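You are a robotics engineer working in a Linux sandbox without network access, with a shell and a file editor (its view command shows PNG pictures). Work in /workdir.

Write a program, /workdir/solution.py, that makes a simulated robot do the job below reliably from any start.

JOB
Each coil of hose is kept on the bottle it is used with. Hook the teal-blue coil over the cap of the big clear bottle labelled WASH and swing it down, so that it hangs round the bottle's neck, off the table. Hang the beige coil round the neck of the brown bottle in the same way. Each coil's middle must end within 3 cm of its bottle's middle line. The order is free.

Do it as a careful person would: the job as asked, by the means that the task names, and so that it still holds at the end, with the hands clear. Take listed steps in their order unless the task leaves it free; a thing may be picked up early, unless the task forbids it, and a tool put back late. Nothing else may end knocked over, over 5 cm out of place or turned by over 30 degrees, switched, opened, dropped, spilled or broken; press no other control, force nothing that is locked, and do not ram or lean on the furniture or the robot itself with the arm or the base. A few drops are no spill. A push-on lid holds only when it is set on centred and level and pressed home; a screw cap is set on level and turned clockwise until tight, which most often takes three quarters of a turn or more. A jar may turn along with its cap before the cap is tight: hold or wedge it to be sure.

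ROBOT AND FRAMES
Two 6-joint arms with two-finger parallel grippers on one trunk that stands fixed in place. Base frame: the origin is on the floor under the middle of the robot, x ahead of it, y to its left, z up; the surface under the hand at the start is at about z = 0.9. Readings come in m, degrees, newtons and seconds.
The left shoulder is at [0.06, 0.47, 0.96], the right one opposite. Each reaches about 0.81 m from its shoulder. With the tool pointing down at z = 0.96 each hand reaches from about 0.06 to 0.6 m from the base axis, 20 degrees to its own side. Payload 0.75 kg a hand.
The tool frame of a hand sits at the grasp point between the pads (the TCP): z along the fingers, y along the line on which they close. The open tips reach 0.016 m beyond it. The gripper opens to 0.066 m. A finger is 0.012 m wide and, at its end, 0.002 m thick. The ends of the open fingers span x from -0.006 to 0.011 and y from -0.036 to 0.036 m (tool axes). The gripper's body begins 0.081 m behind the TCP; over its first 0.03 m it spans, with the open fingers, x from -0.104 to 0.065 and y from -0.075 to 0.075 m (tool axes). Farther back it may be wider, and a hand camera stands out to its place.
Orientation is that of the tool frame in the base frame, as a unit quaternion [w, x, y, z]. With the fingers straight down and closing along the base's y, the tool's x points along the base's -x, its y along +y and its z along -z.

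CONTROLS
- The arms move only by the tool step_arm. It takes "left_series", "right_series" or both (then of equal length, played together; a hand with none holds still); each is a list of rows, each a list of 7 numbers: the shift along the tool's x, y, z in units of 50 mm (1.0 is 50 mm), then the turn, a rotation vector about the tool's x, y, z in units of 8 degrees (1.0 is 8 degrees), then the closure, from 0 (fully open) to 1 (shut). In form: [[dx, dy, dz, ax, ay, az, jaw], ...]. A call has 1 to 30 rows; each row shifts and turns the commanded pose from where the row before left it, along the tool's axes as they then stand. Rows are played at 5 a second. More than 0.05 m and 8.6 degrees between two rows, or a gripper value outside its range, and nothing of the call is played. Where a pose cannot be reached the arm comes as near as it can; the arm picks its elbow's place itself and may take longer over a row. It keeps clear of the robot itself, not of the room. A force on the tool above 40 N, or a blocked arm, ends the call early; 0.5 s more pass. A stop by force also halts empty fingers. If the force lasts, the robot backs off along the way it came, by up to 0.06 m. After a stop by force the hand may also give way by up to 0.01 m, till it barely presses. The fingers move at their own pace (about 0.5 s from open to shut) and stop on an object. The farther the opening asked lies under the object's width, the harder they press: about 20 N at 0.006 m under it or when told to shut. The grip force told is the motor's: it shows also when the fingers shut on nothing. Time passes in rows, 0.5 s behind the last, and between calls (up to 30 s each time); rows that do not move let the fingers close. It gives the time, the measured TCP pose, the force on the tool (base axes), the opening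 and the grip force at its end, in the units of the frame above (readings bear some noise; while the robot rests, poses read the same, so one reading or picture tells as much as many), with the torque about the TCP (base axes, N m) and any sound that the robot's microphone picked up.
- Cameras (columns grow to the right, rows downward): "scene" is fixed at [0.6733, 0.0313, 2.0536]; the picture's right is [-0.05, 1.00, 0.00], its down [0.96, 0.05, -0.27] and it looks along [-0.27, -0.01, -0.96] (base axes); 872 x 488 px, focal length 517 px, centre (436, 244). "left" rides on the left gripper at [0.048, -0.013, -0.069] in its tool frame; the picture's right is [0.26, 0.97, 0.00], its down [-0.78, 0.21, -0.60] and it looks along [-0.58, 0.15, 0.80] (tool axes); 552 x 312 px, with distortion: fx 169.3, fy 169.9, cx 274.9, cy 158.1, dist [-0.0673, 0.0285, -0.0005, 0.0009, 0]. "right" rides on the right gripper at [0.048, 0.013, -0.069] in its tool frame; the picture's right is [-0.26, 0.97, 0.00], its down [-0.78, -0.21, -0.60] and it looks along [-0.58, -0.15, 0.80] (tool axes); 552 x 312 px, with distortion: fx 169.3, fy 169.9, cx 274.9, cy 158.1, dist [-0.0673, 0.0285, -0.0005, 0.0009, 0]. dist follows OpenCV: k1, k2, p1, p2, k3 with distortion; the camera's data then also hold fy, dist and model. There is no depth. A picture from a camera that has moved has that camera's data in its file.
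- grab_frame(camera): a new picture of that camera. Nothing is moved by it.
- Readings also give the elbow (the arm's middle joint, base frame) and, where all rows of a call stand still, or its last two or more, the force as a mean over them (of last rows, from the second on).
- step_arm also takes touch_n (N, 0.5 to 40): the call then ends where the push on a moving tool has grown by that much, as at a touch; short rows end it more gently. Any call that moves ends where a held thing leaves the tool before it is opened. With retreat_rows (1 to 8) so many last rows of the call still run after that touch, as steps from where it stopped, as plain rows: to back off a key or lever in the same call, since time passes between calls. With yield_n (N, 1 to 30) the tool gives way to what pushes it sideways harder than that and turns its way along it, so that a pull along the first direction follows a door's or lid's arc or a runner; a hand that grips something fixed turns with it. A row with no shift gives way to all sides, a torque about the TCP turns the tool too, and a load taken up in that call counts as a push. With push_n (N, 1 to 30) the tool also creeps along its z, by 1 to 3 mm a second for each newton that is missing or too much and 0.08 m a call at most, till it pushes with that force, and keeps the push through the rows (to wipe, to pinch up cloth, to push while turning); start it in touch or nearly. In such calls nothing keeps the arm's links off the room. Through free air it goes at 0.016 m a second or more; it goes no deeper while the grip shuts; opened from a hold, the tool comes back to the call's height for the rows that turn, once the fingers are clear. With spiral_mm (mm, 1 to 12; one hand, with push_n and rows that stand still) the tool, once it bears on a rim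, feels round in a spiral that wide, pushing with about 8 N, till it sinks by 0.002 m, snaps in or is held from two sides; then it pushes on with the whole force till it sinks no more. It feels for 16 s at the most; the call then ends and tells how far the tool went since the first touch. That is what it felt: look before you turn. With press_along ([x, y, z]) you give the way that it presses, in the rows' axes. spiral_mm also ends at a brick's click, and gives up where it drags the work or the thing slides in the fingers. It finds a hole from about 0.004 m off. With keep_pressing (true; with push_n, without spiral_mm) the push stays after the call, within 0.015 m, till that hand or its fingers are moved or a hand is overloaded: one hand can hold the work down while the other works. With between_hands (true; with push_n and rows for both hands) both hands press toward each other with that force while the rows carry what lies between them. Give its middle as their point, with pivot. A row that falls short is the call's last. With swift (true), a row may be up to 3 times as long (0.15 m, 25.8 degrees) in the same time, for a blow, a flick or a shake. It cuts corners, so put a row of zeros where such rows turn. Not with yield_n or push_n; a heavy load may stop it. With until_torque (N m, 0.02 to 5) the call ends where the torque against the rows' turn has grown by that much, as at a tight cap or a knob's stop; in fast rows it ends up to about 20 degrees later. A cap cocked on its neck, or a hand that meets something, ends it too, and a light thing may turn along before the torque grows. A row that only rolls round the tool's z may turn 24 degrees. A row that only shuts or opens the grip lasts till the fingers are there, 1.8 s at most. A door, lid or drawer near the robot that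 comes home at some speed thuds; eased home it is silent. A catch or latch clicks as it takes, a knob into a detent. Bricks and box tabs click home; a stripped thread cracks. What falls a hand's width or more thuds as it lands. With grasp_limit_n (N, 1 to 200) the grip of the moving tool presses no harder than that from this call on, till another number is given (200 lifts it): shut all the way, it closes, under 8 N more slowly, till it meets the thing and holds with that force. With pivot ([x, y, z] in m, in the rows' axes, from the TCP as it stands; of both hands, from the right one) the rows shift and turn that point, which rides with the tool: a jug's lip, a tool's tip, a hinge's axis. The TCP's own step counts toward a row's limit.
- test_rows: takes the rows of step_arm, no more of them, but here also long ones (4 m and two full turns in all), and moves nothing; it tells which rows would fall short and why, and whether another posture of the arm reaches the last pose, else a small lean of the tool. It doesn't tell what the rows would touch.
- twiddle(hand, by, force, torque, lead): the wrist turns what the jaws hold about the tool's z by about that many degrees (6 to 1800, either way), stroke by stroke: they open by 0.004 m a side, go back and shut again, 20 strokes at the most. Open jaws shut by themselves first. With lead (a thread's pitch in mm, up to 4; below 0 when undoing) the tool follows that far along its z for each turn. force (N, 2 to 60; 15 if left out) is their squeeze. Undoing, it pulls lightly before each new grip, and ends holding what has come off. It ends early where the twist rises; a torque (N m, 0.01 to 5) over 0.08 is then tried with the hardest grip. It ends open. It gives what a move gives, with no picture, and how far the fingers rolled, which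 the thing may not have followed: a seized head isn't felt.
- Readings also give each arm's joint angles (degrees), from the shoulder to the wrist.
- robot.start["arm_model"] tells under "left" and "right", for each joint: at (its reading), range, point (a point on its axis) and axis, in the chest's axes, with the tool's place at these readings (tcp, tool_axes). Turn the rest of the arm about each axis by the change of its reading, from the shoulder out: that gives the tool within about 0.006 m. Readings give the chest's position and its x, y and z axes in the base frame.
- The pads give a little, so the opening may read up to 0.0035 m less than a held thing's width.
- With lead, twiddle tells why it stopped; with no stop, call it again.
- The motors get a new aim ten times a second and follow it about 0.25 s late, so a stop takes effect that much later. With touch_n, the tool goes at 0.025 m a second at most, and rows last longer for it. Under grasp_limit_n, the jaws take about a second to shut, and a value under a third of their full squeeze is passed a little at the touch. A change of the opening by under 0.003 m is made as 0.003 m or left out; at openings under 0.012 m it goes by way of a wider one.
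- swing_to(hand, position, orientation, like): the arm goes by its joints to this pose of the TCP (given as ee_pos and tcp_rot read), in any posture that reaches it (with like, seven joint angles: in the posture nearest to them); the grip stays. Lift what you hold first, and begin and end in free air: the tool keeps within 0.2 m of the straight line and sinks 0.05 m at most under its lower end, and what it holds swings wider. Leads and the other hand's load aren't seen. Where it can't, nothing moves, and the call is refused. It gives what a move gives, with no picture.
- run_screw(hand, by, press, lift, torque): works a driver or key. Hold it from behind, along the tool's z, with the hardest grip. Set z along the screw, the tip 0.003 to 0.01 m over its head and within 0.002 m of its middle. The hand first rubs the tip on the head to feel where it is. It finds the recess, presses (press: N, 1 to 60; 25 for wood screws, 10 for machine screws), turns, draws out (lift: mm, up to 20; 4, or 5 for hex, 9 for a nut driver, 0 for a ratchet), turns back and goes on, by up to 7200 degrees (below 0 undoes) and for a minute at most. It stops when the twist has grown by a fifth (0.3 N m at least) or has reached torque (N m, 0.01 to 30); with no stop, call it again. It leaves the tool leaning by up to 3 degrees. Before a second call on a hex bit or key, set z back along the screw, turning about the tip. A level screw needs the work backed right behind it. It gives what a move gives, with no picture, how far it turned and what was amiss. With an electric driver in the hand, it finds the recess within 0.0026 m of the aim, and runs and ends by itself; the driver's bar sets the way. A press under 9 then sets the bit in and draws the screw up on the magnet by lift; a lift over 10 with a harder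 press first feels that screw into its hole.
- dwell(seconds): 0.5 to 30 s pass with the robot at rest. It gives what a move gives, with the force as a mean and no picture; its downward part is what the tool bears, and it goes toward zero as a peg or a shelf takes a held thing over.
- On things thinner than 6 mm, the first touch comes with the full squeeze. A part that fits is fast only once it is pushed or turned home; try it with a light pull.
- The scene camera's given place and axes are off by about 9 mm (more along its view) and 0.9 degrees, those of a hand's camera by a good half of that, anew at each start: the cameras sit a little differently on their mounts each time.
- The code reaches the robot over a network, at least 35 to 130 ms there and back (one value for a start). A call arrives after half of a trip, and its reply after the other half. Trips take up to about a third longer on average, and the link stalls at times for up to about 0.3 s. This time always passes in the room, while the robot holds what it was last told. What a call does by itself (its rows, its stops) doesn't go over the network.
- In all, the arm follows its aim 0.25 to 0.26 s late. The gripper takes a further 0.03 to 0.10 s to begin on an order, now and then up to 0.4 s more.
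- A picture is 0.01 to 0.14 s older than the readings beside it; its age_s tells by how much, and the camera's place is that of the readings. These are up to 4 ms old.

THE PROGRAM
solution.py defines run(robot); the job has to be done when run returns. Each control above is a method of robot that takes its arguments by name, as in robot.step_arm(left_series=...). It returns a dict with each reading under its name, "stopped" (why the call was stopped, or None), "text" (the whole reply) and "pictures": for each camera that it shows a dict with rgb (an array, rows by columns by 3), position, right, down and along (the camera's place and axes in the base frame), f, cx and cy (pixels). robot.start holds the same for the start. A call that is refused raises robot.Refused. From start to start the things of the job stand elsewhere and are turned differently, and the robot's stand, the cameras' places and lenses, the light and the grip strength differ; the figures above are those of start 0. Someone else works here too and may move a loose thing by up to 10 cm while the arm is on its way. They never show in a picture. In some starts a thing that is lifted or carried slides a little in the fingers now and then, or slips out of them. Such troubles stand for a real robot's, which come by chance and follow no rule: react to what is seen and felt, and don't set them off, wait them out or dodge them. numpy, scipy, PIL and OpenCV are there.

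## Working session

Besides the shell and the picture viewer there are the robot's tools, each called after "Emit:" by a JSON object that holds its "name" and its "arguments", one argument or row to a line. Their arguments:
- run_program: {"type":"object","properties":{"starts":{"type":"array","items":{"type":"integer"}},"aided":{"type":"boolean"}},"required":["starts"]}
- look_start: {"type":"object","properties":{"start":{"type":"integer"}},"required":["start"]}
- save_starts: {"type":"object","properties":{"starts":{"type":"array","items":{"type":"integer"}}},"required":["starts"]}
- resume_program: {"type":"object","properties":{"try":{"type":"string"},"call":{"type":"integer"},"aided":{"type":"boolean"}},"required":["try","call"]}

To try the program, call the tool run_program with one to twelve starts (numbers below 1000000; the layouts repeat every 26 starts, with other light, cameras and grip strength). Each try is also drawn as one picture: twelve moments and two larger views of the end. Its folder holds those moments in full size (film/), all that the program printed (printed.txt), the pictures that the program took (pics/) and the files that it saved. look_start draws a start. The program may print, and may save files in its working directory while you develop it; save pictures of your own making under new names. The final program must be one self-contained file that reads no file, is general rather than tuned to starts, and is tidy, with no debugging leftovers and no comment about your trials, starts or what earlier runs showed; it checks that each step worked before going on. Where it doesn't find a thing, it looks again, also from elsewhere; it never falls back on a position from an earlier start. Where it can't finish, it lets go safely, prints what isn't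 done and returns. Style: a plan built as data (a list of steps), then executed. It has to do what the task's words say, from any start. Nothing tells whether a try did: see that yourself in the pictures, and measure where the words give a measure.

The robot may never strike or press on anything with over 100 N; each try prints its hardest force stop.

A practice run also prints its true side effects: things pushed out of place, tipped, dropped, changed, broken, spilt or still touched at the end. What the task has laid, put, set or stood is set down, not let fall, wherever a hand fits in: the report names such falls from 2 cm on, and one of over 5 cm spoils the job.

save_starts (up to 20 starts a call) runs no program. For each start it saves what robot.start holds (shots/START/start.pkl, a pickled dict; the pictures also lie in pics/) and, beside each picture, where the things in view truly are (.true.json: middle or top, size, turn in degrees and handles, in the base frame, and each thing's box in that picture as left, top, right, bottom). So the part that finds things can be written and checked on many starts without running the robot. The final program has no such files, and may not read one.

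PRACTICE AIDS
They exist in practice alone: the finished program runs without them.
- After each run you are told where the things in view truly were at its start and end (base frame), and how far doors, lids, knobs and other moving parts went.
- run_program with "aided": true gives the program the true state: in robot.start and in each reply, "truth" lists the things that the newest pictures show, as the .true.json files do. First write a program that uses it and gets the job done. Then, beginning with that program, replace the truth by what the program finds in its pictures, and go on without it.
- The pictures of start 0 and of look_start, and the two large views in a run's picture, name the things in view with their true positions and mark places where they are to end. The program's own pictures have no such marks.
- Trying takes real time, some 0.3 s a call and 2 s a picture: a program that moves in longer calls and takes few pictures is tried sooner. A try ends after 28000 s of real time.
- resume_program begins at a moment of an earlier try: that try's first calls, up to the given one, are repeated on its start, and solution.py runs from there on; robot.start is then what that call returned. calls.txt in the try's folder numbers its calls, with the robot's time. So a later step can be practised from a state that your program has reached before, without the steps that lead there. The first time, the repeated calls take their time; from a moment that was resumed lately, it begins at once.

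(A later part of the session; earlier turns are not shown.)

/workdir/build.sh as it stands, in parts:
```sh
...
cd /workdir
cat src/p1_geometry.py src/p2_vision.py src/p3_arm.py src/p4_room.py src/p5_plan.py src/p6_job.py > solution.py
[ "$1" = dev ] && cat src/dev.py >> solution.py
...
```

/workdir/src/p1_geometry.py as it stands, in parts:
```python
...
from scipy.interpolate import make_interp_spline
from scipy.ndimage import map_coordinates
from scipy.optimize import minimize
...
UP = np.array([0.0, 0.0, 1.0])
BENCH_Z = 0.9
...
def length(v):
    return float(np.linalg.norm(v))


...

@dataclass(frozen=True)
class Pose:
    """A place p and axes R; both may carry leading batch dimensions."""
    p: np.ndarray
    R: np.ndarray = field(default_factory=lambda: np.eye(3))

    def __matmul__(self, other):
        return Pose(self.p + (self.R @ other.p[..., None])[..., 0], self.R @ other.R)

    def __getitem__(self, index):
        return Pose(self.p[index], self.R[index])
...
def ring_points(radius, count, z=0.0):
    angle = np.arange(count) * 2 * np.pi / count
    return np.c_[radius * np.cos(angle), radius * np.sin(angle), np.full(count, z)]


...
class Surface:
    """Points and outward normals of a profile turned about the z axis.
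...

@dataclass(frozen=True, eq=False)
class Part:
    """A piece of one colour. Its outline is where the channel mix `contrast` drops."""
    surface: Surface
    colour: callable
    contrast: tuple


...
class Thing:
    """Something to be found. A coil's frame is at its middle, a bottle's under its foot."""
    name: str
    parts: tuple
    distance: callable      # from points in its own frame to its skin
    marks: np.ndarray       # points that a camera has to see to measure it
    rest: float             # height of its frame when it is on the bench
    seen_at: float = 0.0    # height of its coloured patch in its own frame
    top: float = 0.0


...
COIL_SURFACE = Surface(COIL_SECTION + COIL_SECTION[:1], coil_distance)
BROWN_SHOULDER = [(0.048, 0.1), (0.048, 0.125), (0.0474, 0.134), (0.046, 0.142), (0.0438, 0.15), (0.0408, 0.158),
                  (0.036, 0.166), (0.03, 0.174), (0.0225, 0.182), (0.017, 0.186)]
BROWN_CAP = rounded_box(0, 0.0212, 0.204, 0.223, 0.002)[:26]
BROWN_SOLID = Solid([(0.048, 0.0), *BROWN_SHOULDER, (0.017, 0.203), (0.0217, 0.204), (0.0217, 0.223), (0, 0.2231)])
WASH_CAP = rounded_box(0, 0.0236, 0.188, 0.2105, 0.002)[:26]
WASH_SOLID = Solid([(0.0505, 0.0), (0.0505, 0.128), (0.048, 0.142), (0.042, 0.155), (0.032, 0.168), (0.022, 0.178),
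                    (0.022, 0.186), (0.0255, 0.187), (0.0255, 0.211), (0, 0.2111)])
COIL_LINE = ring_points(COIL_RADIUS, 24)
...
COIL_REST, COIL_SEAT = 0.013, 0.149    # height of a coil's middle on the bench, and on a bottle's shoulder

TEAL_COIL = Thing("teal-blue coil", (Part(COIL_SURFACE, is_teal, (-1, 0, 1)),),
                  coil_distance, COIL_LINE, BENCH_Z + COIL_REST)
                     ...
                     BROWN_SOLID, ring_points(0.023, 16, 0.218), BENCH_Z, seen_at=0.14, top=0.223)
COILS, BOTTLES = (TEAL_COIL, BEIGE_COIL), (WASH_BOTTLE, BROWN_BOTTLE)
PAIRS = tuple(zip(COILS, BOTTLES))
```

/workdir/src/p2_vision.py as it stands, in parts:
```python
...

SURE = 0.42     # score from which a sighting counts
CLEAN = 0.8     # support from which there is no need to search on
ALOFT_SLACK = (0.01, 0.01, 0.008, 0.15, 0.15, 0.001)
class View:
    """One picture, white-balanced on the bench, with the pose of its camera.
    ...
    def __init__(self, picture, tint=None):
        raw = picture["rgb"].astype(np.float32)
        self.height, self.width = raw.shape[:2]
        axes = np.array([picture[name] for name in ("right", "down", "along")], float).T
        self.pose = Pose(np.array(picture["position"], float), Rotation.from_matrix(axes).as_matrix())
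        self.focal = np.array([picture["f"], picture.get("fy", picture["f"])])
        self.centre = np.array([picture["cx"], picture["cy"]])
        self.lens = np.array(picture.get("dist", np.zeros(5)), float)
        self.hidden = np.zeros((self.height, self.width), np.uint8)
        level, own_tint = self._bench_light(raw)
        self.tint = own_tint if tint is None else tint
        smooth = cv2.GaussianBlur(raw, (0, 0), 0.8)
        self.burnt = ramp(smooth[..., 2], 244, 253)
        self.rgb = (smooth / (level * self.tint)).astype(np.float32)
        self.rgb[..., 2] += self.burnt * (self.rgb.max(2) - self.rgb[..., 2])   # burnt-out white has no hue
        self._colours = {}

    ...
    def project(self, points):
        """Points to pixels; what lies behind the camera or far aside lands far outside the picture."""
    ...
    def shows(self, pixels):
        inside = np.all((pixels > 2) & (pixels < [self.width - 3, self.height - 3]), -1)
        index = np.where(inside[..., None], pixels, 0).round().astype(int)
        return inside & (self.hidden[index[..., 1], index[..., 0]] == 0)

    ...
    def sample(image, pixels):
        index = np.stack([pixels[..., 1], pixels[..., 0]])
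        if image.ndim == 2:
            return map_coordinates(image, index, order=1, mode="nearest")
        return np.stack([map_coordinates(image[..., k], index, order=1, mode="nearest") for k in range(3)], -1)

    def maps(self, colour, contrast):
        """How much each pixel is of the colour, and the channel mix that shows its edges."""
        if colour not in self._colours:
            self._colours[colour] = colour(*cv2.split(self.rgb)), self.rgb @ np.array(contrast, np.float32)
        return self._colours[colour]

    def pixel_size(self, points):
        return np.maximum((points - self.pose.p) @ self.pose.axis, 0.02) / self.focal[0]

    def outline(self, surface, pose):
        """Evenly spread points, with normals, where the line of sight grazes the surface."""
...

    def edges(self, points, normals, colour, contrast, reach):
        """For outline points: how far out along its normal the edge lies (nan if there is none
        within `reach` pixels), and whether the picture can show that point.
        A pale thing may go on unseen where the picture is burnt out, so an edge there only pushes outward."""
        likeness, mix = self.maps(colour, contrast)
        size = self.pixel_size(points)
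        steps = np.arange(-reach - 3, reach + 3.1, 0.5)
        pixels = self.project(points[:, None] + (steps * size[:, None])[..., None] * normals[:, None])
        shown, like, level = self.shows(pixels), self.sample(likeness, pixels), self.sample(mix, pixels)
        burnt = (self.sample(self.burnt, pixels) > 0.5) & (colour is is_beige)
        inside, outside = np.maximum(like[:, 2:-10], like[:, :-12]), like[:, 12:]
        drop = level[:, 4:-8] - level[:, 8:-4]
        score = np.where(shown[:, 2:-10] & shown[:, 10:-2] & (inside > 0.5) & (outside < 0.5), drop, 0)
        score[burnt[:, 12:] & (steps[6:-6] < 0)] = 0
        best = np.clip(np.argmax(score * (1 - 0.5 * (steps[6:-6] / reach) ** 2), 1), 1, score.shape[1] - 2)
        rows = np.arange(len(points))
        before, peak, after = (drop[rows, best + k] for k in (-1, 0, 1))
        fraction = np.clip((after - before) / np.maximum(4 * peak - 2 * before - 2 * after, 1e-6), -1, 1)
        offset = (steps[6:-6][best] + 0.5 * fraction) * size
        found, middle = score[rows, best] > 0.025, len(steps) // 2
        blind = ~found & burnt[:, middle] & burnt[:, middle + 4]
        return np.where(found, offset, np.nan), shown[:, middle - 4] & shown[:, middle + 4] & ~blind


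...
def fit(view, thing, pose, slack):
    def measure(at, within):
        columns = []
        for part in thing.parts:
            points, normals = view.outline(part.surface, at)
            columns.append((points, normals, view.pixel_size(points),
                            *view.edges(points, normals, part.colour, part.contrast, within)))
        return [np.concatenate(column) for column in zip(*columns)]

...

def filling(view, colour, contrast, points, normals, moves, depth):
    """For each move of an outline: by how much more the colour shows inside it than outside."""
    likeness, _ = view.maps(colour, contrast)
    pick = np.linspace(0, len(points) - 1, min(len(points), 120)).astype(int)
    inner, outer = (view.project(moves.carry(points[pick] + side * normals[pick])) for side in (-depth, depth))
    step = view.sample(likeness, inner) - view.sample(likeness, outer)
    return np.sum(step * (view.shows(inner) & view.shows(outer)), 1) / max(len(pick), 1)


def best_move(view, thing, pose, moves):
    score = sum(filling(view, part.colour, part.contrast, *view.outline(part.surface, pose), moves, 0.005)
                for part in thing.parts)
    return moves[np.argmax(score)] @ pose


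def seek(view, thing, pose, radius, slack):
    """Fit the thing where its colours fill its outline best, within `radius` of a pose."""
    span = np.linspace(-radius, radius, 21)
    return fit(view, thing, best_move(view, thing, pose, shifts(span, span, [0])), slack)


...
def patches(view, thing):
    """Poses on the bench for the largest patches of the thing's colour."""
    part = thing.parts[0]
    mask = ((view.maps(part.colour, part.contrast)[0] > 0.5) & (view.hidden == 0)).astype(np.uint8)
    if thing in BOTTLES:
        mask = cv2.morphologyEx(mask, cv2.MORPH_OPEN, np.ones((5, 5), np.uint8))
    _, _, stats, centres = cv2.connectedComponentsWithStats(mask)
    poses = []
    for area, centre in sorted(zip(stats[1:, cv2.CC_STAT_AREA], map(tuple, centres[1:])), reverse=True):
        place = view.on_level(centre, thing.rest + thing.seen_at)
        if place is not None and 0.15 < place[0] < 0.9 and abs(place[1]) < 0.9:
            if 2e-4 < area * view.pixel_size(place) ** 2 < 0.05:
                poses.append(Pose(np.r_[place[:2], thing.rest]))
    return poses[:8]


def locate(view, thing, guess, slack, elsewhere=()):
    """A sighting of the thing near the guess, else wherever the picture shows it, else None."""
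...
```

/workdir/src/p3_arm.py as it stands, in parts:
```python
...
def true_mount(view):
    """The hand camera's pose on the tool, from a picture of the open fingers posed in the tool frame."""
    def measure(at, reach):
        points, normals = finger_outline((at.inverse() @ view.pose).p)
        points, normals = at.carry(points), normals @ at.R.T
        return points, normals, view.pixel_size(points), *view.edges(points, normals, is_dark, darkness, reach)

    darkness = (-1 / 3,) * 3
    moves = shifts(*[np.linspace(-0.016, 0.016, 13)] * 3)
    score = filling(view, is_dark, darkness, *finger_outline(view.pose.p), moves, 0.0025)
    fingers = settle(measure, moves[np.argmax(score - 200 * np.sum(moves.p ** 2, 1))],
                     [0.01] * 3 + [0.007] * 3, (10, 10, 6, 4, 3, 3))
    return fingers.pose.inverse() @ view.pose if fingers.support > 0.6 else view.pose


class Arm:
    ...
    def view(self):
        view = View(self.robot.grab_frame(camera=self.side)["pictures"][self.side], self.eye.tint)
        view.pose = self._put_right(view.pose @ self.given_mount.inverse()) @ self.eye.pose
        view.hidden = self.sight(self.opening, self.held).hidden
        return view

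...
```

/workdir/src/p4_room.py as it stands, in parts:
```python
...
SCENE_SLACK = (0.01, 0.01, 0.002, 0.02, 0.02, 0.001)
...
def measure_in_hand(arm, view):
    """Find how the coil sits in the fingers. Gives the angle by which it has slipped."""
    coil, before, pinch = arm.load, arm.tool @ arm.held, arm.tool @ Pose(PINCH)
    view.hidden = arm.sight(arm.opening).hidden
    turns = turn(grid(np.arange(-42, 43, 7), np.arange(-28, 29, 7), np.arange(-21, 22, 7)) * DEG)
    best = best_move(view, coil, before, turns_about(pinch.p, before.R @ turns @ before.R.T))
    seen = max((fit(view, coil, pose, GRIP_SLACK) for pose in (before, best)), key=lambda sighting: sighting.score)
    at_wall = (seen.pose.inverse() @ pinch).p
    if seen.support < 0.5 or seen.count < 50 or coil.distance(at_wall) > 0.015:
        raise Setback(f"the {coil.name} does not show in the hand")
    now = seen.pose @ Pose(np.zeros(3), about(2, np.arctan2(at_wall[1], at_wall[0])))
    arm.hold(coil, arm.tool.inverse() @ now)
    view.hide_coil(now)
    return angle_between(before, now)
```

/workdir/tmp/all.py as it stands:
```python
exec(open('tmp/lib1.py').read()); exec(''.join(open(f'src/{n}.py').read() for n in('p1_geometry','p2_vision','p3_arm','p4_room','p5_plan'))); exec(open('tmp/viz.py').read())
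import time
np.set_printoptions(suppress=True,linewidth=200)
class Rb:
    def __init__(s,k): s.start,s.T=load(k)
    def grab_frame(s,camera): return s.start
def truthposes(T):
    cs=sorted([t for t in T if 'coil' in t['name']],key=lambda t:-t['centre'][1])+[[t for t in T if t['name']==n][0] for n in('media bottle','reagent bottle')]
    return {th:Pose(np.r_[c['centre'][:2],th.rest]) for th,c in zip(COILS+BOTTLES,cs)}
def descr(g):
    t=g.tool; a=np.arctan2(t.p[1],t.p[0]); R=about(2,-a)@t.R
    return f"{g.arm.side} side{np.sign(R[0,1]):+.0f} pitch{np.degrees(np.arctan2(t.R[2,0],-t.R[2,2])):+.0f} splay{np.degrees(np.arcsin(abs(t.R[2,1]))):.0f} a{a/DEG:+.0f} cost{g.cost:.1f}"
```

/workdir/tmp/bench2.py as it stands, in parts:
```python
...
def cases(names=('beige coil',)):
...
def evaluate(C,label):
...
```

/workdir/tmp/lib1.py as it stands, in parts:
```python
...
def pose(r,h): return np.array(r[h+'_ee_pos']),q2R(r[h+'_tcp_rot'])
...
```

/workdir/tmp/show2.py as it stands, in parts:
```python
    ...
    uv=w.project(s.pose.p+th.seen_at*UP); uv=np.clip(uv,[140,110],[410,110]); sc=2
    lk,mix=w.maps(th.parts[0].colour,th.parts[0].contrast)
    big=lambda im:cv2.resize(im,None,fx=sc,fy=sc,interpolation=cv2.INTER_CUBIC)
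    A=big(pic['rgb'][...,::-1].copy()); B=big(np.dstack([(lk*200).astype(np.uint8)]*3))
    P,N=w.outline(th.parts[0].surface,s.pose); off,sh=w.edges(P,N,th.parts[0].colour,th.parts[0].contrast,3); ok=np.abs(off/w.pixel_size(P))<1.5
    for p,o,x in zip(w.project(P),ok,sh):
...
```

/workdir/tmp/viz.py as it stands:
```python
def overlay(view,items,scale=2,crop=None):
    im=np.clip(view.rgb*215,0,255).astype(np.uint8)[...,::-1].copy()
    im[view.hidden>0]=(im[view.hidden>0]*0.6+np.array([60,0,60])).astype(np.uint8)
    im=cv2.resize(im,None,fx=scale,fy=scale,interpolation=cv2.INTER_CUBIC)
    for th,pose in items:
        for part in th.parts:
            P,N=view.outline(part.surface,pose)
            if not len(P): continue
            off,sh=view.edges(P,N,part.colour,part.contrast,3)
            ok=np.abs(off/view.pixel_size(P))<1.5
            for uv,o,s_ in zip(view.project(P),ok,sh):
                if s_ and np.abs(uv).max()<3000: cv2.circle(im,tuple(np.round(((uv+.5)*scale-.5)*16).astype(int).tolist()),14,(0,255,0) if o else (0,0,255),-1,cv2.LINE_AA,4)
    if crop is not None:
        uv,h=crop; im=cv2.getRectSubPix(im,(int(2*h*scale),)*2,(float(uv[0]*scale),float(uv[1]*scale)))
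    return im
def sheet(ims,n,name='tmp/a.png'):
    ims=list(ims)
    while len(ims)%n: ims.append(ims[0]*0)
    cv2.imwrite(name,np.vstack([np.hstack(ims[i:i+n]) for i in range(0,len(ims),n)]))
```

View /workdir/tmp/a.png

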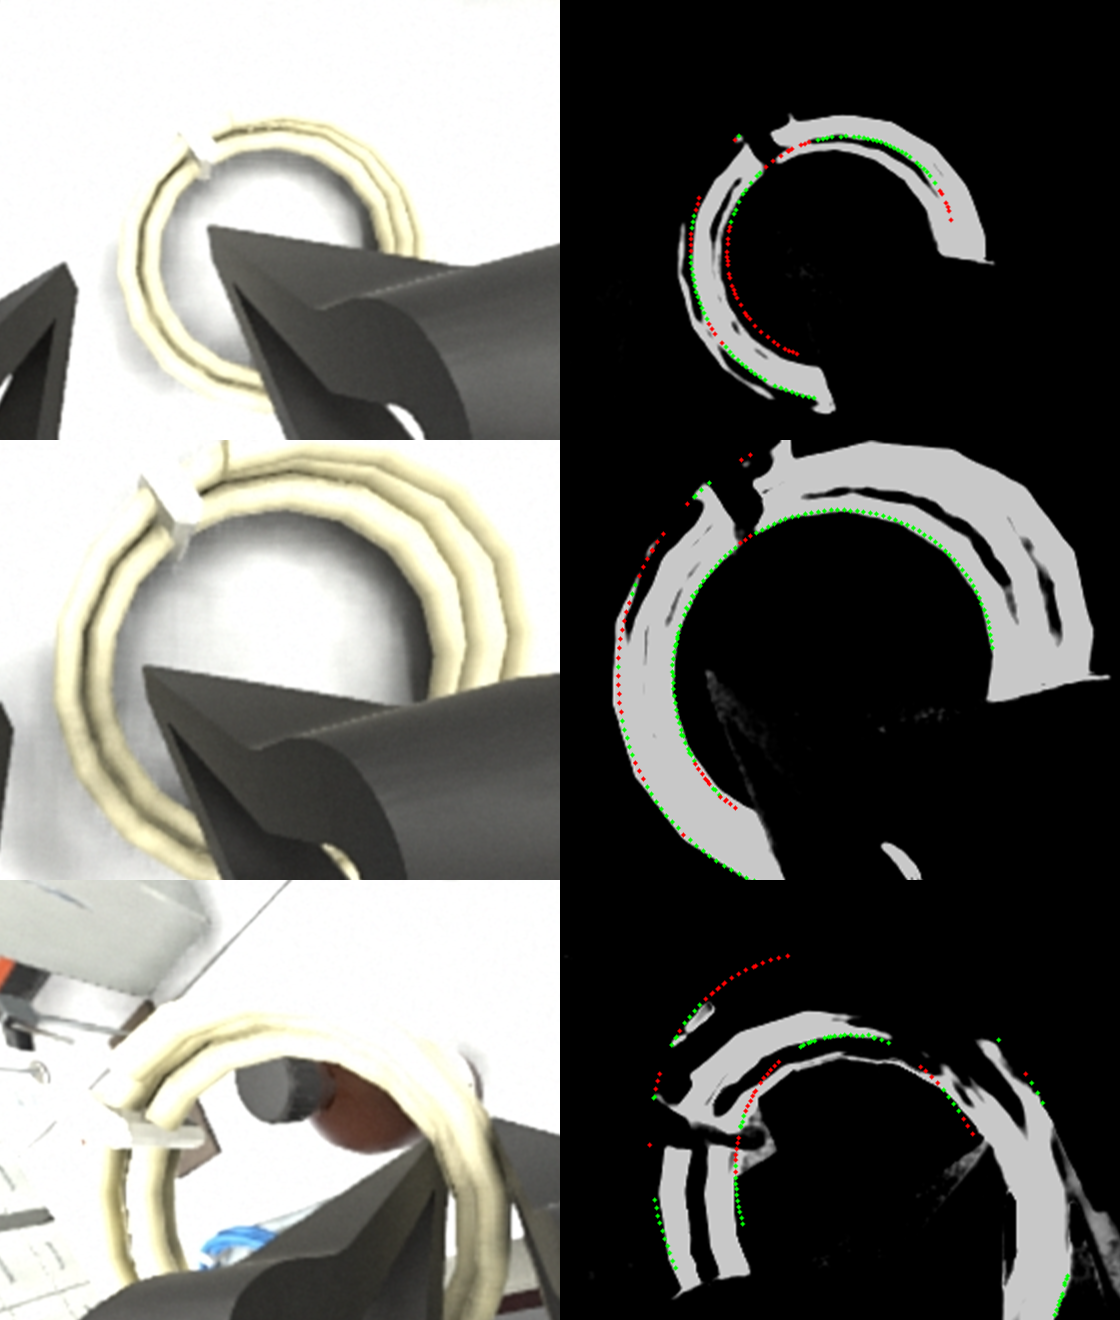

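```bash
cd /workdir && python - <<'E'
def sub(f,a,b,n=1):
    s=open(f).read(); assert s.count(a)==n,(f,a,s.count(a)); open(f,'w').write(s.replace(a,b))
f='src/p1_geometry.py'
sub(f,'''@dataclass(frozen=True, eq=False)
class Part:
    """A piece of one colour. Its outline is where the channel mix `contrast` drops."""
    surface: Surface
    colour: callable
    contrast: tuple
''','''@dataclass(frozen=True)
class Colour:
    likeness: callable      # how much a pixel is of it
    contrast: tuple         # the channel mix that drops at its edges
    pale: bool = False      # whether it burns out to white in a bright picture


TEAL, BLUE, BEIGE = Colour(is_teal, (-1, 0, 1)), Colour(is_blue, (-1, 0, 1)), Colour(is_beige, (1, 1, -2), pale=True)
BROWN, BLACK, DARK = Colour(is_brown, (1, -1.5, -0.5)), Colour(is_black, (-2, 1.5, 0)), Colour(is_dark, (-1 / 3,) * 3)
''')
sub(f,'    parts: tuple\n','    parts: tuple            # each a surface with its colour\n')
s=open(f).read(); a=s.index('TEAL_COIL = Thing('); b=s.index('COILS, BOTTLES =')
s=s[:a]+'''TEAL_COIL = Thing("teal-blue coil", ((COIL_SURFACE, TEAL),), coil_distance, COIL_LINE, BENCH_Z + COIL_REST)
BEIGE_COIL = Thing("beige coil", ((COIL_SURFACE, BEIGE),), coil_distance, COIL_LINE, BENCH_Z + COIL_REST)
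WASH_BOTTLE = Thing("WASH bottle", ((Surface(WASH_CAP), BLUE),),
                    WASH_SOLID, ring_points(0.026, 16, 0.205), BENCH_Z, seen_at=0.205, top=0.211)
BROWN_BOTTLE = Thing("brown bottle", ((Surface(BROWN_SHOULDER, BROWN_SOLID), BROWN), (Surface(BROWN_CAP), BLACK)),
                     BROWN_SOLID, ring_points(0.023, 16, 0.218), BENCH_Z, seen_at=0.14, top=0.223)
'''+s[b:]
open(f,'w').write(s)
f='src/p2_vision.py'
sub(f,'''    def maps(self, colour, contrast):
        """How much each pixel is of the colour, and the channel mix that shows its edges."""
        if colour not in self._colours:
            self._colours[colour] = colour(*cv2.split(self.rgb)), self.rgb @ np.array(contrast, np.float32)
        return self._colours[colour]
''','''    def likeness(self, colour):
        """How much each pixel is of the colour. Burnt-out streaks within a pale one belong to it."""
        if colour not in self._colours:
            likeness = colour.likeness(*cv2.split(self.rgb))
            if colour.pale:
                closed = cv2.morphologyEx(likeness, cv2.MORPH_CLOSE, cv2.getStructuringElement(cv2.MORPH_ELLIPSE, (KS, KS)))
                likeness = np.maximum(likeness, closed * cv2.dilate(self.burnt, np.ones((5, 5))))
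            self._colours[colour] = likeness
        return self._colours[colour]
''')
sub(f,'def edges(self, points, normals, colour, contrast, reach):','def edges(self, points, normals, colour, reach):')
sub(f,'        likeness, mix = self.maps(colour, contrast)\n','')
sub(f,'        shown, like, level = self.shows(pixels), self.sample(likeness, pixels), self.sample(mix, pixels)\n','        shown, like = self.shows(pixels), self.sample(self.likeness(colour), pixels)\n        level = self.sample(self.rgb, pixels) @ colour.contrast\n')
sub(f,'(colour is is_beige)','colour.pale')
sub(f,'''        for part in thing.parts:
            points, normals = view.outline(part.surface, at)
            columns.append((points, normals, view.pixel_size(points),
                            *view.edges(points, normals, part.colour, part.contrast, within)))
''','''        for surface, colour in thing.parts:
            points, normals = view.outline(surface, at)
            columns.append((points, normals, view.pixel_size(points), *view.edges(points, normals, colour, within)))
''')
sub(f,'def filling(view, colour, contrast, points','def filling(view, colour, points')
sub(f,'    likeness, _ = view.maps(colour, contrast)\n','    likeness = view.likeness(colour)\n')
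sub(f,'''    score = sum(filling(view, part.colour, part.contrast, *view.outline(part.surface, pose), moves, 0.005)
                for part in thing.parts)
''','''    score = sum(filling(view, colour, *view.outline(surface, pose), moves, 0.005) for surface, colour in thing.parts)
''')
sub(f,'''    part = thing.parts[0]
    mask = ((view.maps(part.colour, part.contrast)[0] > 0.5)''','''    _, colour = thing.parts[0]
    mask = ((view.likeness(colour) > 0.5)''')
sub(f,'SURE = 0.42 ','KS = 13\nSURE = 0.42 ')
f='src/p3_arm.py'
sub(f,'view.edges(points, normals, is_dark, darkness, reach)','view.edges(points, normals, DARK, reach)')
sub(f,'    darkness = (-1 / 3,) * 3\n','')
sub(f,'filling(view, is_dark, darkness, ','filling(view, DARK, ')
f='tmp/show2.py'
sub(f,'lk,mix=w.maps(th.parts[0].colour,th.parts[0].contrast)','lk=w.likeness(th.parts[0][1])')
sub(f,'w.outline(th.parts[0].surface,s.pose); off,sh=w.edges(P,N,th.parts[0].colour,th.parts[0].contrast,3)','w.outline(th.parts[0][0],s.pose); off,sh=w.edges(P,N,th.parts[0][1],3)')
f='tmp/viz.py'
sub(f,'for part in th.parts:','for surface,colour in th.parts:'); sub(f,'part.surface','surface'); sub(f,'part.colour,part.contrast','colour')
E
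cat > tmp/e2.py <<'E'
exec(open('tmp/bench2.py').read())
KS=int(sys.argv[1]); C=cases(); evaluate(C,f'KS {KS}')
E
(python tmp/e2.py 11 > tmp/s1.txt 2>&1 & python tmp/e2.py 19 > tmp/s2.txt 2>&1; wait); cat tmp/s1.txt tmp/s2.txt; python tmp/show2.py 011_start66:21:1 011_start66:23:1 011_start66:47:1
```

```text
KS 11
  hand   265      n=35 sup 0.84/0.66 score 0.54/0.48 cnt10 102 xy 0.4/1.6 z 0.6/2.4 tilt 1.3/3.7
  hand   270blue  n=35 sup 0.84/0.66 score 0.52/0.45 cnt10 100 xy 0.8/2.1 z 0.7/2.2 tilt 1.9/3.5
  hand   290      n=35 sup 0.82/0.68 score 0.52/0.45 cnt10 94 xy 0.5/1.5 z 0.5/2.2 tilt 1.4/4.3
  hand   plain    n=36 sup 0.91/0.82 score 0.63/0.56 cnt10 120 xy 0.2/1.2 z 0.2/1.1 tilt 0.5/2.4
  hand   s66      n=27 sup 0.81/0.43 score 0.45/0.28 cnt10 64 xy 3.3/5.9 z 2.8/5.6 tilt 5.9/9.9
  locate 265      n=18 sup 0.87/0.76 score 0.71/0.60 cnt10 140 xy 0.2/0.4 z 0.5/1.8 tilt 0.8/2.5
  locate 270blue  n=18 sup 0.91/0.83 score 0.69/0.60 cnt10 134 xy 0.2/0.3 z 0.3/1.2 tilt 0.9/1.8
  locate 290      n=18 sup 0.82/0.63 score 0.63/0.46 cnt10 109 xy 0.3/0.5 z 1.2/1.7 tilt 1.5/4.9
  locate plain    n=18 sup 0.96/0.89 score 0.81/0.77 cnt10 179 xy 0.0/0.1 z 0.1/0.3 tilt 0.1/0.5
  locate s66      n= 3 sup 0.62/0.55 score 0.53/0.46 cnt10 100 xy 8.4/10.1 z 15.2/21.2 tilt 4.5/6.8
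KS 19
  hand   265      n=35 sup 0.83/0.67 score 0.55/0.48 cnt10 103 xy 0.4/1.5 z 0.6/2.2 tilt 1.3/3.4
  hand   270blue  n=35 sup 0.87/0.65 score 0.52/0.46 cnt10 102 xy 0.9/2.3 z 0.7/2.3 tilt 1.8/3.8
  hand   290      n=35 sup 0.82/0.67 score 0.51/0.43 cnt10 93 xy 0.5/2.3 z 0.5/3.2 tilt 1.3/4.4
  hand   plain    n=36 sup 0.92/0.82 score 0.63/0.56 cnt10 122 xy 0.2/1.2 z 0.2/1.2 tilt 0.5/1.8
  hand   s66      n=27 sup 0.81/0.51 score 0.46/0.32 cnt10 68 xy 3.5/5.1 z 2.8/6.1 tilt 6.0/10.0
  locate 265      n=18 sup 0.89/0.77 score 0.71/0.62 cnt10 144 xy 0.2/0.4 z 0.5/1.7 tilt 0.8/2.6
  locate 270blue  n=18 sup 0.92/0.87 score 0.70/0.65 cnt10 136 xy 0.2/0.3 z 0.4/0.9 tilt 0.8/1.5
  locate 290      n=18 sup 0.82/0.67 score 0.64/0.49 cnt10 115 xy 0.3/0.7 z 1.1/1.8 tilt 1.5/5.8
  locate plain    n=18 sup 0.97/0.89 score 0.81/0.77 cnt10 179 xy 0.0/0.1 z 0.1/0.3 tilt 0.1/0.5
  locate s66      n= 3 sup 0.63/0.56 score 0.53/0.46 cnt10 103 xy 8.4/9.8 z 16.6/21.3 tilt 4.4/5.9
011_start66:21:1 [1.003 1.007 0.99 ] sup 0.62 [ -4.8  -5.6 -18.3]
011_start66:23:1 [1.003 1.007 0.99 ] sup 0.80 [-3.9 -2.5 16.2]
011_start66:47:1 [1.003 1.007 0.99 ] sup 0.66 [ 2.2  2.2 -1. ]
```

View /workdir/tmp/a.png

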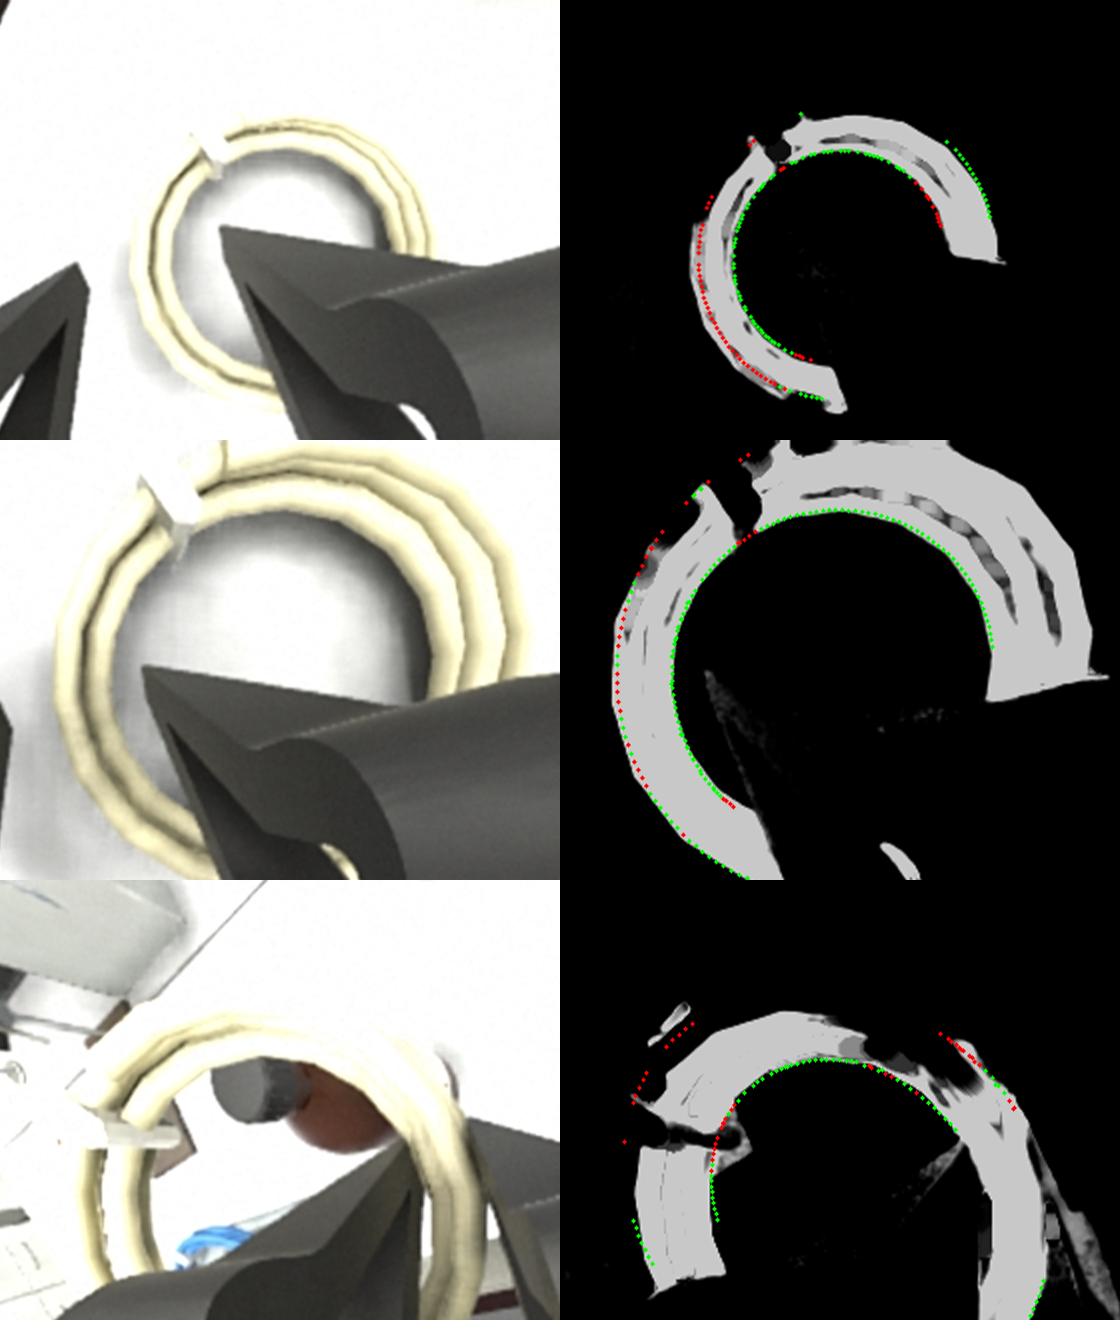

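```bash
cd /workdir && python - <<'E'
def sub(f,a,b,n=1):
    s=open(f).read(); assert s.count(a)==n,(f,a,s.count(a)); open(f,'w').write(s.replace(a,b))
sub('src/p2_vision.py','KS = 13\n',''); sub('src/p2_vision.py','(KS, KS)','(17, 17)')
sub('src/p4_room.py','seen.support < 0.5 or seen.count < 50','seen.support < 0.4 or seen.count < 40')
E
cat > tmp/scenes.py <<'E'
exec(open('tmp/all.py').read())
import os,sys
def boost(pic,m): return dict(pic,rgb=np.clip(pic['rgb']*np.array(m),0,255).astype(np.uint8))
for m in eval(sys.argv[1]):
    res={t:[] for t in COILS+BOTTLES}; bad=[]
    for k in sorted(map(int,os.listdir('shots'))):
        rb=Rb(k); T=truthposes(rb.T); v=View(boost(rb.start['pictures']['scene'],m)); S={t:locate(v,t,None,SCENE_SLACK) for t in T}
        if not all(S.values()): bad.append((k,[t.name for t in S if not S[t]])); continue
        E={t:(S[t].pose.p+t.seen_at*(S[t].pose.axis-UP)-T[t].p)[:2] for t in T}; mean=np.mean(list(E.values()),0)
        for t in T:
            res[t].append((S[t].support,S[t].score,length(E[t]-mean)*1000))
            if length(E[t]-mean)>0.014: bad.append((k,t.name,round(length(E[t]-mean)*1000)))
    print(m,' | '.join(f"{t.name[:5]} sup {np.median(a[:,0]):.2f}/{a[:,0].min():.2f} sc {a[:,1].min():.2f} e {np.median(a[:,2]):.1f}/{a[:,2].max():.0f}" for t,a in ((t,np.array(r)) for t,r in res.items())),bad,flush=True)
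E
(python tmp/scenes.py "[1,0.75]" > tmp/s1.txt 2>&1 & python tmp/scenes.py "[1.12,1.25]" > tmp/s2.txt 2>&1; wait); cat tmp/s1.txt tmp/s2.txt
```

```text
1 teal- sup 0.95/0.69 sc 0.69 e 3.0/7 | beige sup 0.97/0.90 sc 0.90 e 2.7/7 | WASH  sup 1.00/0.84 sc 0.84 e 2.5/7 | brown sup 0.90/0.58 sc 0.58 e 1.6/5 [(75, ['WASH bottle']), (103, ['brown bottle'])]
0.75 teal- sup 0.95/0.68 sc 0.68 e 2.9/7 | beige sup 0.97/0.91 sc 0.91 e 2.6/7 | WASH  sup 1.00/0.78 sc 0.78 e 2.5/7 | brown sup 0.90/0.61 sc 0.61 e 1.5/5 [(103, ['brown bottle'])]
1.12 teal- sup 0.95/0.69 sc 0.69 e 2.9/6 | beige sup 0.90/0.61 sc 0.61 e 2.7/7 | WASH  sup 1.00/0.62 sc 0.62 e 2.4/7 | brown sup 0.90/0.56 sc 0.56 e 1.6/5 [(0, ['WASH bottle']), (28, ['WASH bottle']), (66, ['WASH bottle']), (75, ['WASH bottle']), (103, ['brown bottle']), (108, ['WASH bottle'])]
1.25 teal- sup 0.95/0.69 sc 0.69 e 2.7/6 | beige sup 0.78/0.55 sc 0.54 e 3.4/7 | WASH  sup 1.00/0.54 sc 0.52 e 2.5/8 | brown sup 0.91/0.56 sc 0.56 e 1.7/5 [(0, ['WASH bottle']), (2, ['WASH bottle']), (4, ['WASH bottle']), (7, ['WASH bottle']), (9, ['WASH bottle']), (10, ['WASH bottle']), (15, ['WASH bottle']), (19, ['WASH bottle']), (23, ['WASH bottle']), (25, ['WASH bottle']), (27, ['WASH bottle']), (28, ['WASH bottle']), (29, ['WASH bottle']), (31, ['WASH bottle']), (36, ['WASH bottle']), (66, ['WASH bottle']), (75, ['WASH bottle']), (76, ['WASH bottle']), (100, ['WASH bottle']), (101, ['WASH bottle']), (103, ['brown bottle']), (108, ['WASH bottle']), (111, ['WASH bottle']), (112, ['WASH bottle']), (115, ['beige coil']), (117, ['WASH bottle']), (118, ['WASH bottle'])]
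```

```bash
cd /workdir && cat > tmp/crop.py <<'E'
exec(open('tmp/all.py').read())
import sys
def boost(pic,m): return dict(pic,rgb=np.clip(pic['rgb']*np.array(m),0,255).astype(np.uint8))
ims=[]
for a in sys.argv[1:]:
    k,name,m=a.split(':'); th=dict(w=WASH_BOTTLE,b=BROWN_BOTTLE,t=TEAL_COIL,g=BEIGE_COIL)[name]; rb=Rb(int(k)); pic=boost(rb.start['pictures']['scene'],float(m)); v=View(pic); T=truthposes(rb.T)
    s=seek(v,th,T[th],0.05,SCENE_SLACK); uv=v.project(s.pose.p+th.seen_at*UP); i,j=uv.round().astype(int)
    print(a,f"sup {s.support:.2f} score {s.score:.2f} n {s.count}",pic['rgb'][j,i],v.rgb[j,i].round(2),[p.p.round(2) for p in patches(v,th)],T[th].p)
    cut=lambda im:cv2.resize(cv2.getRectSubPix(im,(90,90),(float(uv[0]),float(uv[1]))),None,fx=3,fy=3,interpolation=cv2.INTER_NEAREST)
    lk=np.dstack([(v.likeness(th.parts[k%len(th.parts)][1])*255).astype(np.uint8) for k in range(3)])
    ims.append(np.vstack([cut(pic['rgb'][...,::-1].copy()),cut(lk)]))
cv2.imwrite('tmp/a.png',np.hstack(ims))
E
python tmp/crop.py 75:w:1 0:w:1.12 103:b:1 115:g:1.25; head -12 runs/011_start75/dev.txt | cut -c1-150
```

```text
75:w:1 sup 1.00 score 1.00 n 38 [110 169 255] [0.46 0.67 0.95] [] [0.421 0.105 0.9  ]
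0:w:1.12 sup 1.00 score 1.00 n 31 [116 174 255] [0.47 0.68 0.96] [] [ 0.37 -0.04  0.9 ]
103:b:1 sup 0.73 score 0.73 n 56 [63 37 29] [0.25 0.15 0.12] [array([ 0.29, -0.13,  0.9 ])] [ 0.305 -0.197  0.9  ]
115:g:1.25 sup 0.33 score 0.32 n 45 [255 255 255] [1.01 0.97 1.02] [array([ 0.62, -0.11,  0.91]), array([ 0.54, -0.16,  0.91])] [ 0.58  -0.164  0.913]
mounts [[7.3, -0.8, -8.0], [0.3, 7.7, 2.0]]
== find teal-blue coil t=0 cpu=0
    pic1 scene WASH bottle: nofit NOT FOUND
    pic1 scene brown bottle: score 0.85 (sup 0.85 shown 1.00 n 72) at [0.566, -0.136, 1.113] lean 0.2 ERR [8.2, -3.9, -0.2] truetilt 0
    pic1 scene teal-blue coil: score 0.94 (sup 0.94 shown 1.00 n 141) at [0.668, 0.149, 0.912] lean 0.0 ERR [7.2, -7.9, -0.6] truetilt 0
    pic1 scene beige coil: score 0.95 (sup 0.95 shown 1.00 n 129) at [0.531, -0.303, 0.912] lean 0.6 ERR [7.0, -4.7, -0.5] truetilt 0
      call left t=2.7 rows=7 p=[0.4123, 0.3767, 1.1846] F=15 gap=0.0659 
     move miss [-1.5, 1.5, -2.6] q [-15.  -0.  71.   0.  85.  -0.]
    pic2 left WASH bottle: score 0.65 (sup 1.00 shown 0.42 n 57) at [0.418, 0.119, 1.099] lean 0.9 ERR [-2.7, 13.7, 0.0] truetilt 0
    pic3 scene WASH bottle: score 1.00 (sup 1.00 shown 1.00 n 37) at [0.429, 0.098, 1.099] lean 0.2 ERR [8.4, -6.7, 0.2] truetilt 0
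== gauge teal-blue coil t=2.7 cpu=1
      call left t=5.4 rows=9 p=[0.3269, 0.1676, 1.1694] F=17 gap=0.0659 
```

View /workdir/tmp/a.png

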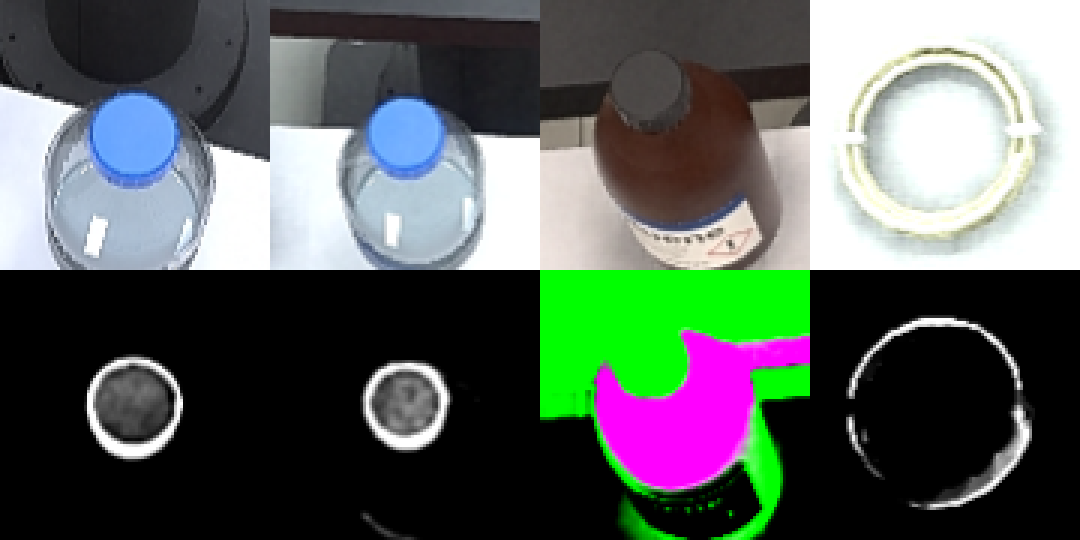

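```bash
cd /workdir && python - <<'E'
def sub(f,a,b,n=1):
    s=open(f).read(); assert s.count(a)==n,(f,a,s.count(a)); open(f,'w').write(s.replace(a,b))
f='src/p2_vision.py'
sub(f,'''        self.rgb[..., 2] += self.burnt * (self.rgb.max(2) - self.rgb[..., 2])   # burnt-out white has no hue
''','''        r, g, b = cv2.split(self.rgb)   # where blue is burnt out, white has no hue and blue is bluer than it looks
        self.rgb[..., 2] += self.burnt * np.maximum(np.maximum(r, g) - b, 0.45 * (b - g))
''')
s=open(f).read(); a=s.index('    if thing in BOTTLES:\n        mask'); b=s.index('    poses = []\n')
s=s[:a]+'''    count, labels, stats, centres = cv2.connectedComponentsWithStats(mask)
    areas, centres = stats[1:, cv2.CC_STAT_AREA], centres[1:]
    if thing in BOTTLES and count > 1:
        thickness = cv2.distanceTransform(mask, cv2.DIST_L2, 5)
        rows, columns = np.transpose(maximum_position(thickness, labels, np.arange(1, count)))
        areas, centres = np.pi * thickness[rows, columns] ** 2, np.c_[columns, rows]
'''+s[b:]
s=s.replace("sorted(zip(stats[1:, cv2.CC_STAT_AREA], map(tuple, centres[1:])), reverse=True)","sorted(zip(areas, map(tuple, centres)), reverse=True)")
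open(f,'w').write(s)
sub('src/p1_geometry.py','import map_coordinates','import map_coordinates, maximum_position')
E
(python tmp/scenes.py "[1,0.75]" > tmp/s1.txt 2>&1 & python tmp/scenes.py "[1.12,1.25]" > tmp/s2.txt 2>&1; wait); cat tmp/s1.txt tmp/s2.txt; grep -v "call \|move miss" runs/011_start59/dev.txt | cut -c1-220 | sed -n 19,60p
```

```text
1 teal- sup 0.95/0.69 sc 0.69 e 2.8/7 | beige sup 0.97/0.90 sc 0.90 e 2.6/7 | WASH  sup 1.00/0.74 sc 0.74 e 2.4/7 | brown sup 0.90/0.60 sc 0.60 e 1.5/5 []
0.75 teal- sup 0.95/0.68 sc 0.68 e 2.8/7 | beige sup 0.97/0.91 sc 0.91 e 2.6/7 | WASH  sup 1.00/0.76 sc 0.76 e 2.4/7 | brown sup 0.90/0.60 sc 0.60 e 1.5/5 []
1.12 teal- sup 0.95/0.69 sc 0.69 e 2.9/6 | beige sup 0.89/0.61 sc 0.61 e 2.6/6 | WASH  sup 1.00/0.72 sc 0.72 e 2.0/7 | brown sup 0.90/0.55 sc 0.55 e 1.6/5 []
1.25 teal- sup 0.95/0.69 sc 0.69 e 3.0/6 | beige sup 0.78/0.55 sc 0.55 e 3.5/7 | WASH  sup 1.00/0.76 sc 0.76 e 2.3/8 | brown sup 0.93/0.73 sc 0.73 e 1.8/5 [(0, ['WASH bottle']), (1, ['WASH bottle']), (2, ['WASH bottle']), (7, ['WASH bottle']), (13, ['WASH bottle']), (19, ['WASH bottle']), (28, ['WASH bottle']), (34, ['WASH bottle']), (59, ['WASH bottle']), (66, ['WASH bottle']), (75, ['WASH bottle']), (101, ['WASH bottle']), (103, ['WASH bottle']), (108, ['WASH bottle']), (115, ['beige coil'])]
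== lift teal-blue coil t=24.4 cpu=4
    pic9 in hand: score 0.52 (sup 0.87 shown 0.36 n 103) at [0.58, 0.197, 0.941] lean 4.2 ERR [-1.0, 3.6, -1.6] truetilt 1 change [-4.9, 1.6, -0.8] [3.1 1.2 4.3] pinch [53.4, 0.0, 4.1]
    pic10 scene aim by teal-blue coil: True score 0.73 (sup 0.96 shown 0.57 n 80) turn [0.   0.06 0.02]
== carry teal-blue coil t=27.3 cpu=4
    swing cost 2.1 tilt 20 up [0.34 0.  ] off 8
    pic11 in hand: score 0.51 (sup 0.86 shown 0.35 n 101) at [0.321, 0.21, 1.209] lean 27.0 ERR [-2.6, 5.0, 4.5] truetilt 26 change [-1.1, 1.1, -0.6] [1.2 0.6 1.6] pinch [52.4, 0.0, 4.7]
    pic12 scene aim by teal-blue coil: True score 0.85 (sup 0.98 shown 0.75 n 107) turn [0.2  0.25 0.03]
    REL believed [-5.3, 79.7, 110.5] true [-6.0, 82.0, 106.0] RELERR [0.7, -2.3, 4.5] aimed True in_view True
== poise teal-blue coil t=33.6 cpu=5
    swing cost 2.4 tilt 20 up [0.34 0.  ] off 12
    pic13 in hand: score 0.52 (sup 0.88 shown 0.35 n 102) at [0.317, 0.125, 1.161] lean 22.8 ERR [-0.3, 2.8, 4.9] truetilt 23 change [3.0, -1.8, -0.8] [-6.3 -1.9 -2.8] pinch [54.2, 0.0, 0.8]
    pic14 scene aim by teal-blue coil: True score 0.64 (sup 0.86 shown 0.55 n 75) turn [-0.17 -0.12  0.03]
    REL believed [-12.3, -2.2, 61.9] true [-13.0, -1.0, 57.0] RELERR [0.7, -1.2, 4.9] aimed True in_view True
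    swing cost 2.3 tilt 20 up [0.34 0.  ] off 8
    pic15 in hand: score 0.52 (sup 0.87 shown 0.36 n 104) at [0.321, 0.128, 1.158] lean 19.7 ERR [-1.8, 4.7, 3.6] truetilt 21 change [-2.9, 1.5, 0.9] [5.7 1.3 2.6] pinch [52.8, -0.0, 4.2]
    pic16 scene aim by teal-blue coil: True score 0.72 (sup 0.89 shown 0.65 n 87) turn [ 0.12  0.1  -0.01]
    REL believed [-5.9, -1.7, 58.6] true [-7.0, 0.0, 55.0] RELERR [1.1, -1.7, 3.6] aimed True in_view True
    swing cost 2.1 tilt 20 up [0.34 0.  ] off 8
    pic17 in hand: score 0.54 (sup 0.89 shown 0.36 n 106) at [0.322, 0.125, 1.164] lean 23.8 ERR [0.7, 2.3, 5.8] truetilt 22 change [3.9, -2.1, -1.4] [-7.5 -2.7 -3.1] pinch [54.8, 0.0, -1.6]
    pic18 scene aim by teal-blue coil: True score 0.66 (sup 0.87 shown 0.58 n 80) turn [-0.14 -0.15  0.01]
    REL believed [-8.2, -1.3, 64.8] true [-9.0, 0.0, 59.0] RELERR [0.8, -1.3, 5.8] aimed True in_view True
!! SETBACK the teal-blue coil does not keep still in the fingers
== back_off teal-blue coil t=40.3 cpu=6
== find teal-blue coil t=41.9 cpu=6
    pic19 scene aim by teal-blue coil: True score 0.66 (sup 0.86 shown 0.60 n 84) turn [-0.02 -0.02  0.  ]
== carry teal-blue coil t=41.9 cpu=6
    swing cost 3.5 tilt 20 up [0.34 0.  ] off 12
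    pic20 in hand: score 0.51 (sup 0.85 shown 0.37 n 103) at [0.323, 0.215, 1.202] lean 13.4 ERR [-0.4, 2.4, 7.3] truetilt 15 change [-0.6, -0.2, 0.3] [0.7 0.4 0.3] pinch [55.0, 0.0, -0.7]
    pic21 scene aim by teal-blue coil: True score 0.85 (sup 0.96 shown 0.78 n 110) turn [ 0.14  0.08 -0.02]
    REL believed [-6.0, 86.5, 103.3] true [-8.0, 90.0, 96.0] RELERR [2.0, -3.5, 7.3] aimed True in_view True
== poise teal-blue coil t=44.5 cpu=7
    swing cost 3.3 tilt 20 up [0.34 0.  ] off 8
    pic22 in hand: score 0.52 (sup 0.89 shown 0.35 n 103) at [0.318, 0.132, 1.162] lean 19.2 ERR [0.6, 3.3, 6.5] truetilt 19 change [-0.9, 0.9, -0.4] [0.6 0.4 1. ] pinch [54.2, 0.0, -0.1]
    pic23 scene aim by teal-blue coil: True score 0.70 (sup 0.88 shown 0.63 n 91) turn [-0.07 -0.02  0.02]
    pic23 scene WASH bottle: score 0.39 (sup 1.00 shown 0.35 n 13) NOT FOUND
    REL believed [-11.4, 4.8, 62.5] true [-13.0, 6.0, 56.0] RELERR [1.6, -1.2, 6.5] aimed True in_view False
== hook teal-blue coil t=46.8 cpu=7
    pic24 in hand: score 0.44 (sup 0.73 shown 0.35 n 87) at [0.322, 0.13, 1.102] lean 20.0 ERR [1.4, 2.6, 6.7] truetilt 20 change [0.5, -0.3, -0.5] [-0.6 -0.2 -0.1] pinch [54.5, -0.0, -1.0]
    REL believed [-6.5, 2.0, 2.7] true [-9.0, 4.0, -4.0] RELERR [2.5, -2.0, 6.7] aimed True in_view False
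== swing_down teal-blue coil t=52.7 cpu=7
    SNAP swing_down WASH bottle along 12 aside -3 z 167 tilt 9 | plan 8 z 170 tilt 8 | bottle [0.33, 0.123, 1.004]
== let_go teal-blue coil t=57.2 cpu=7
```

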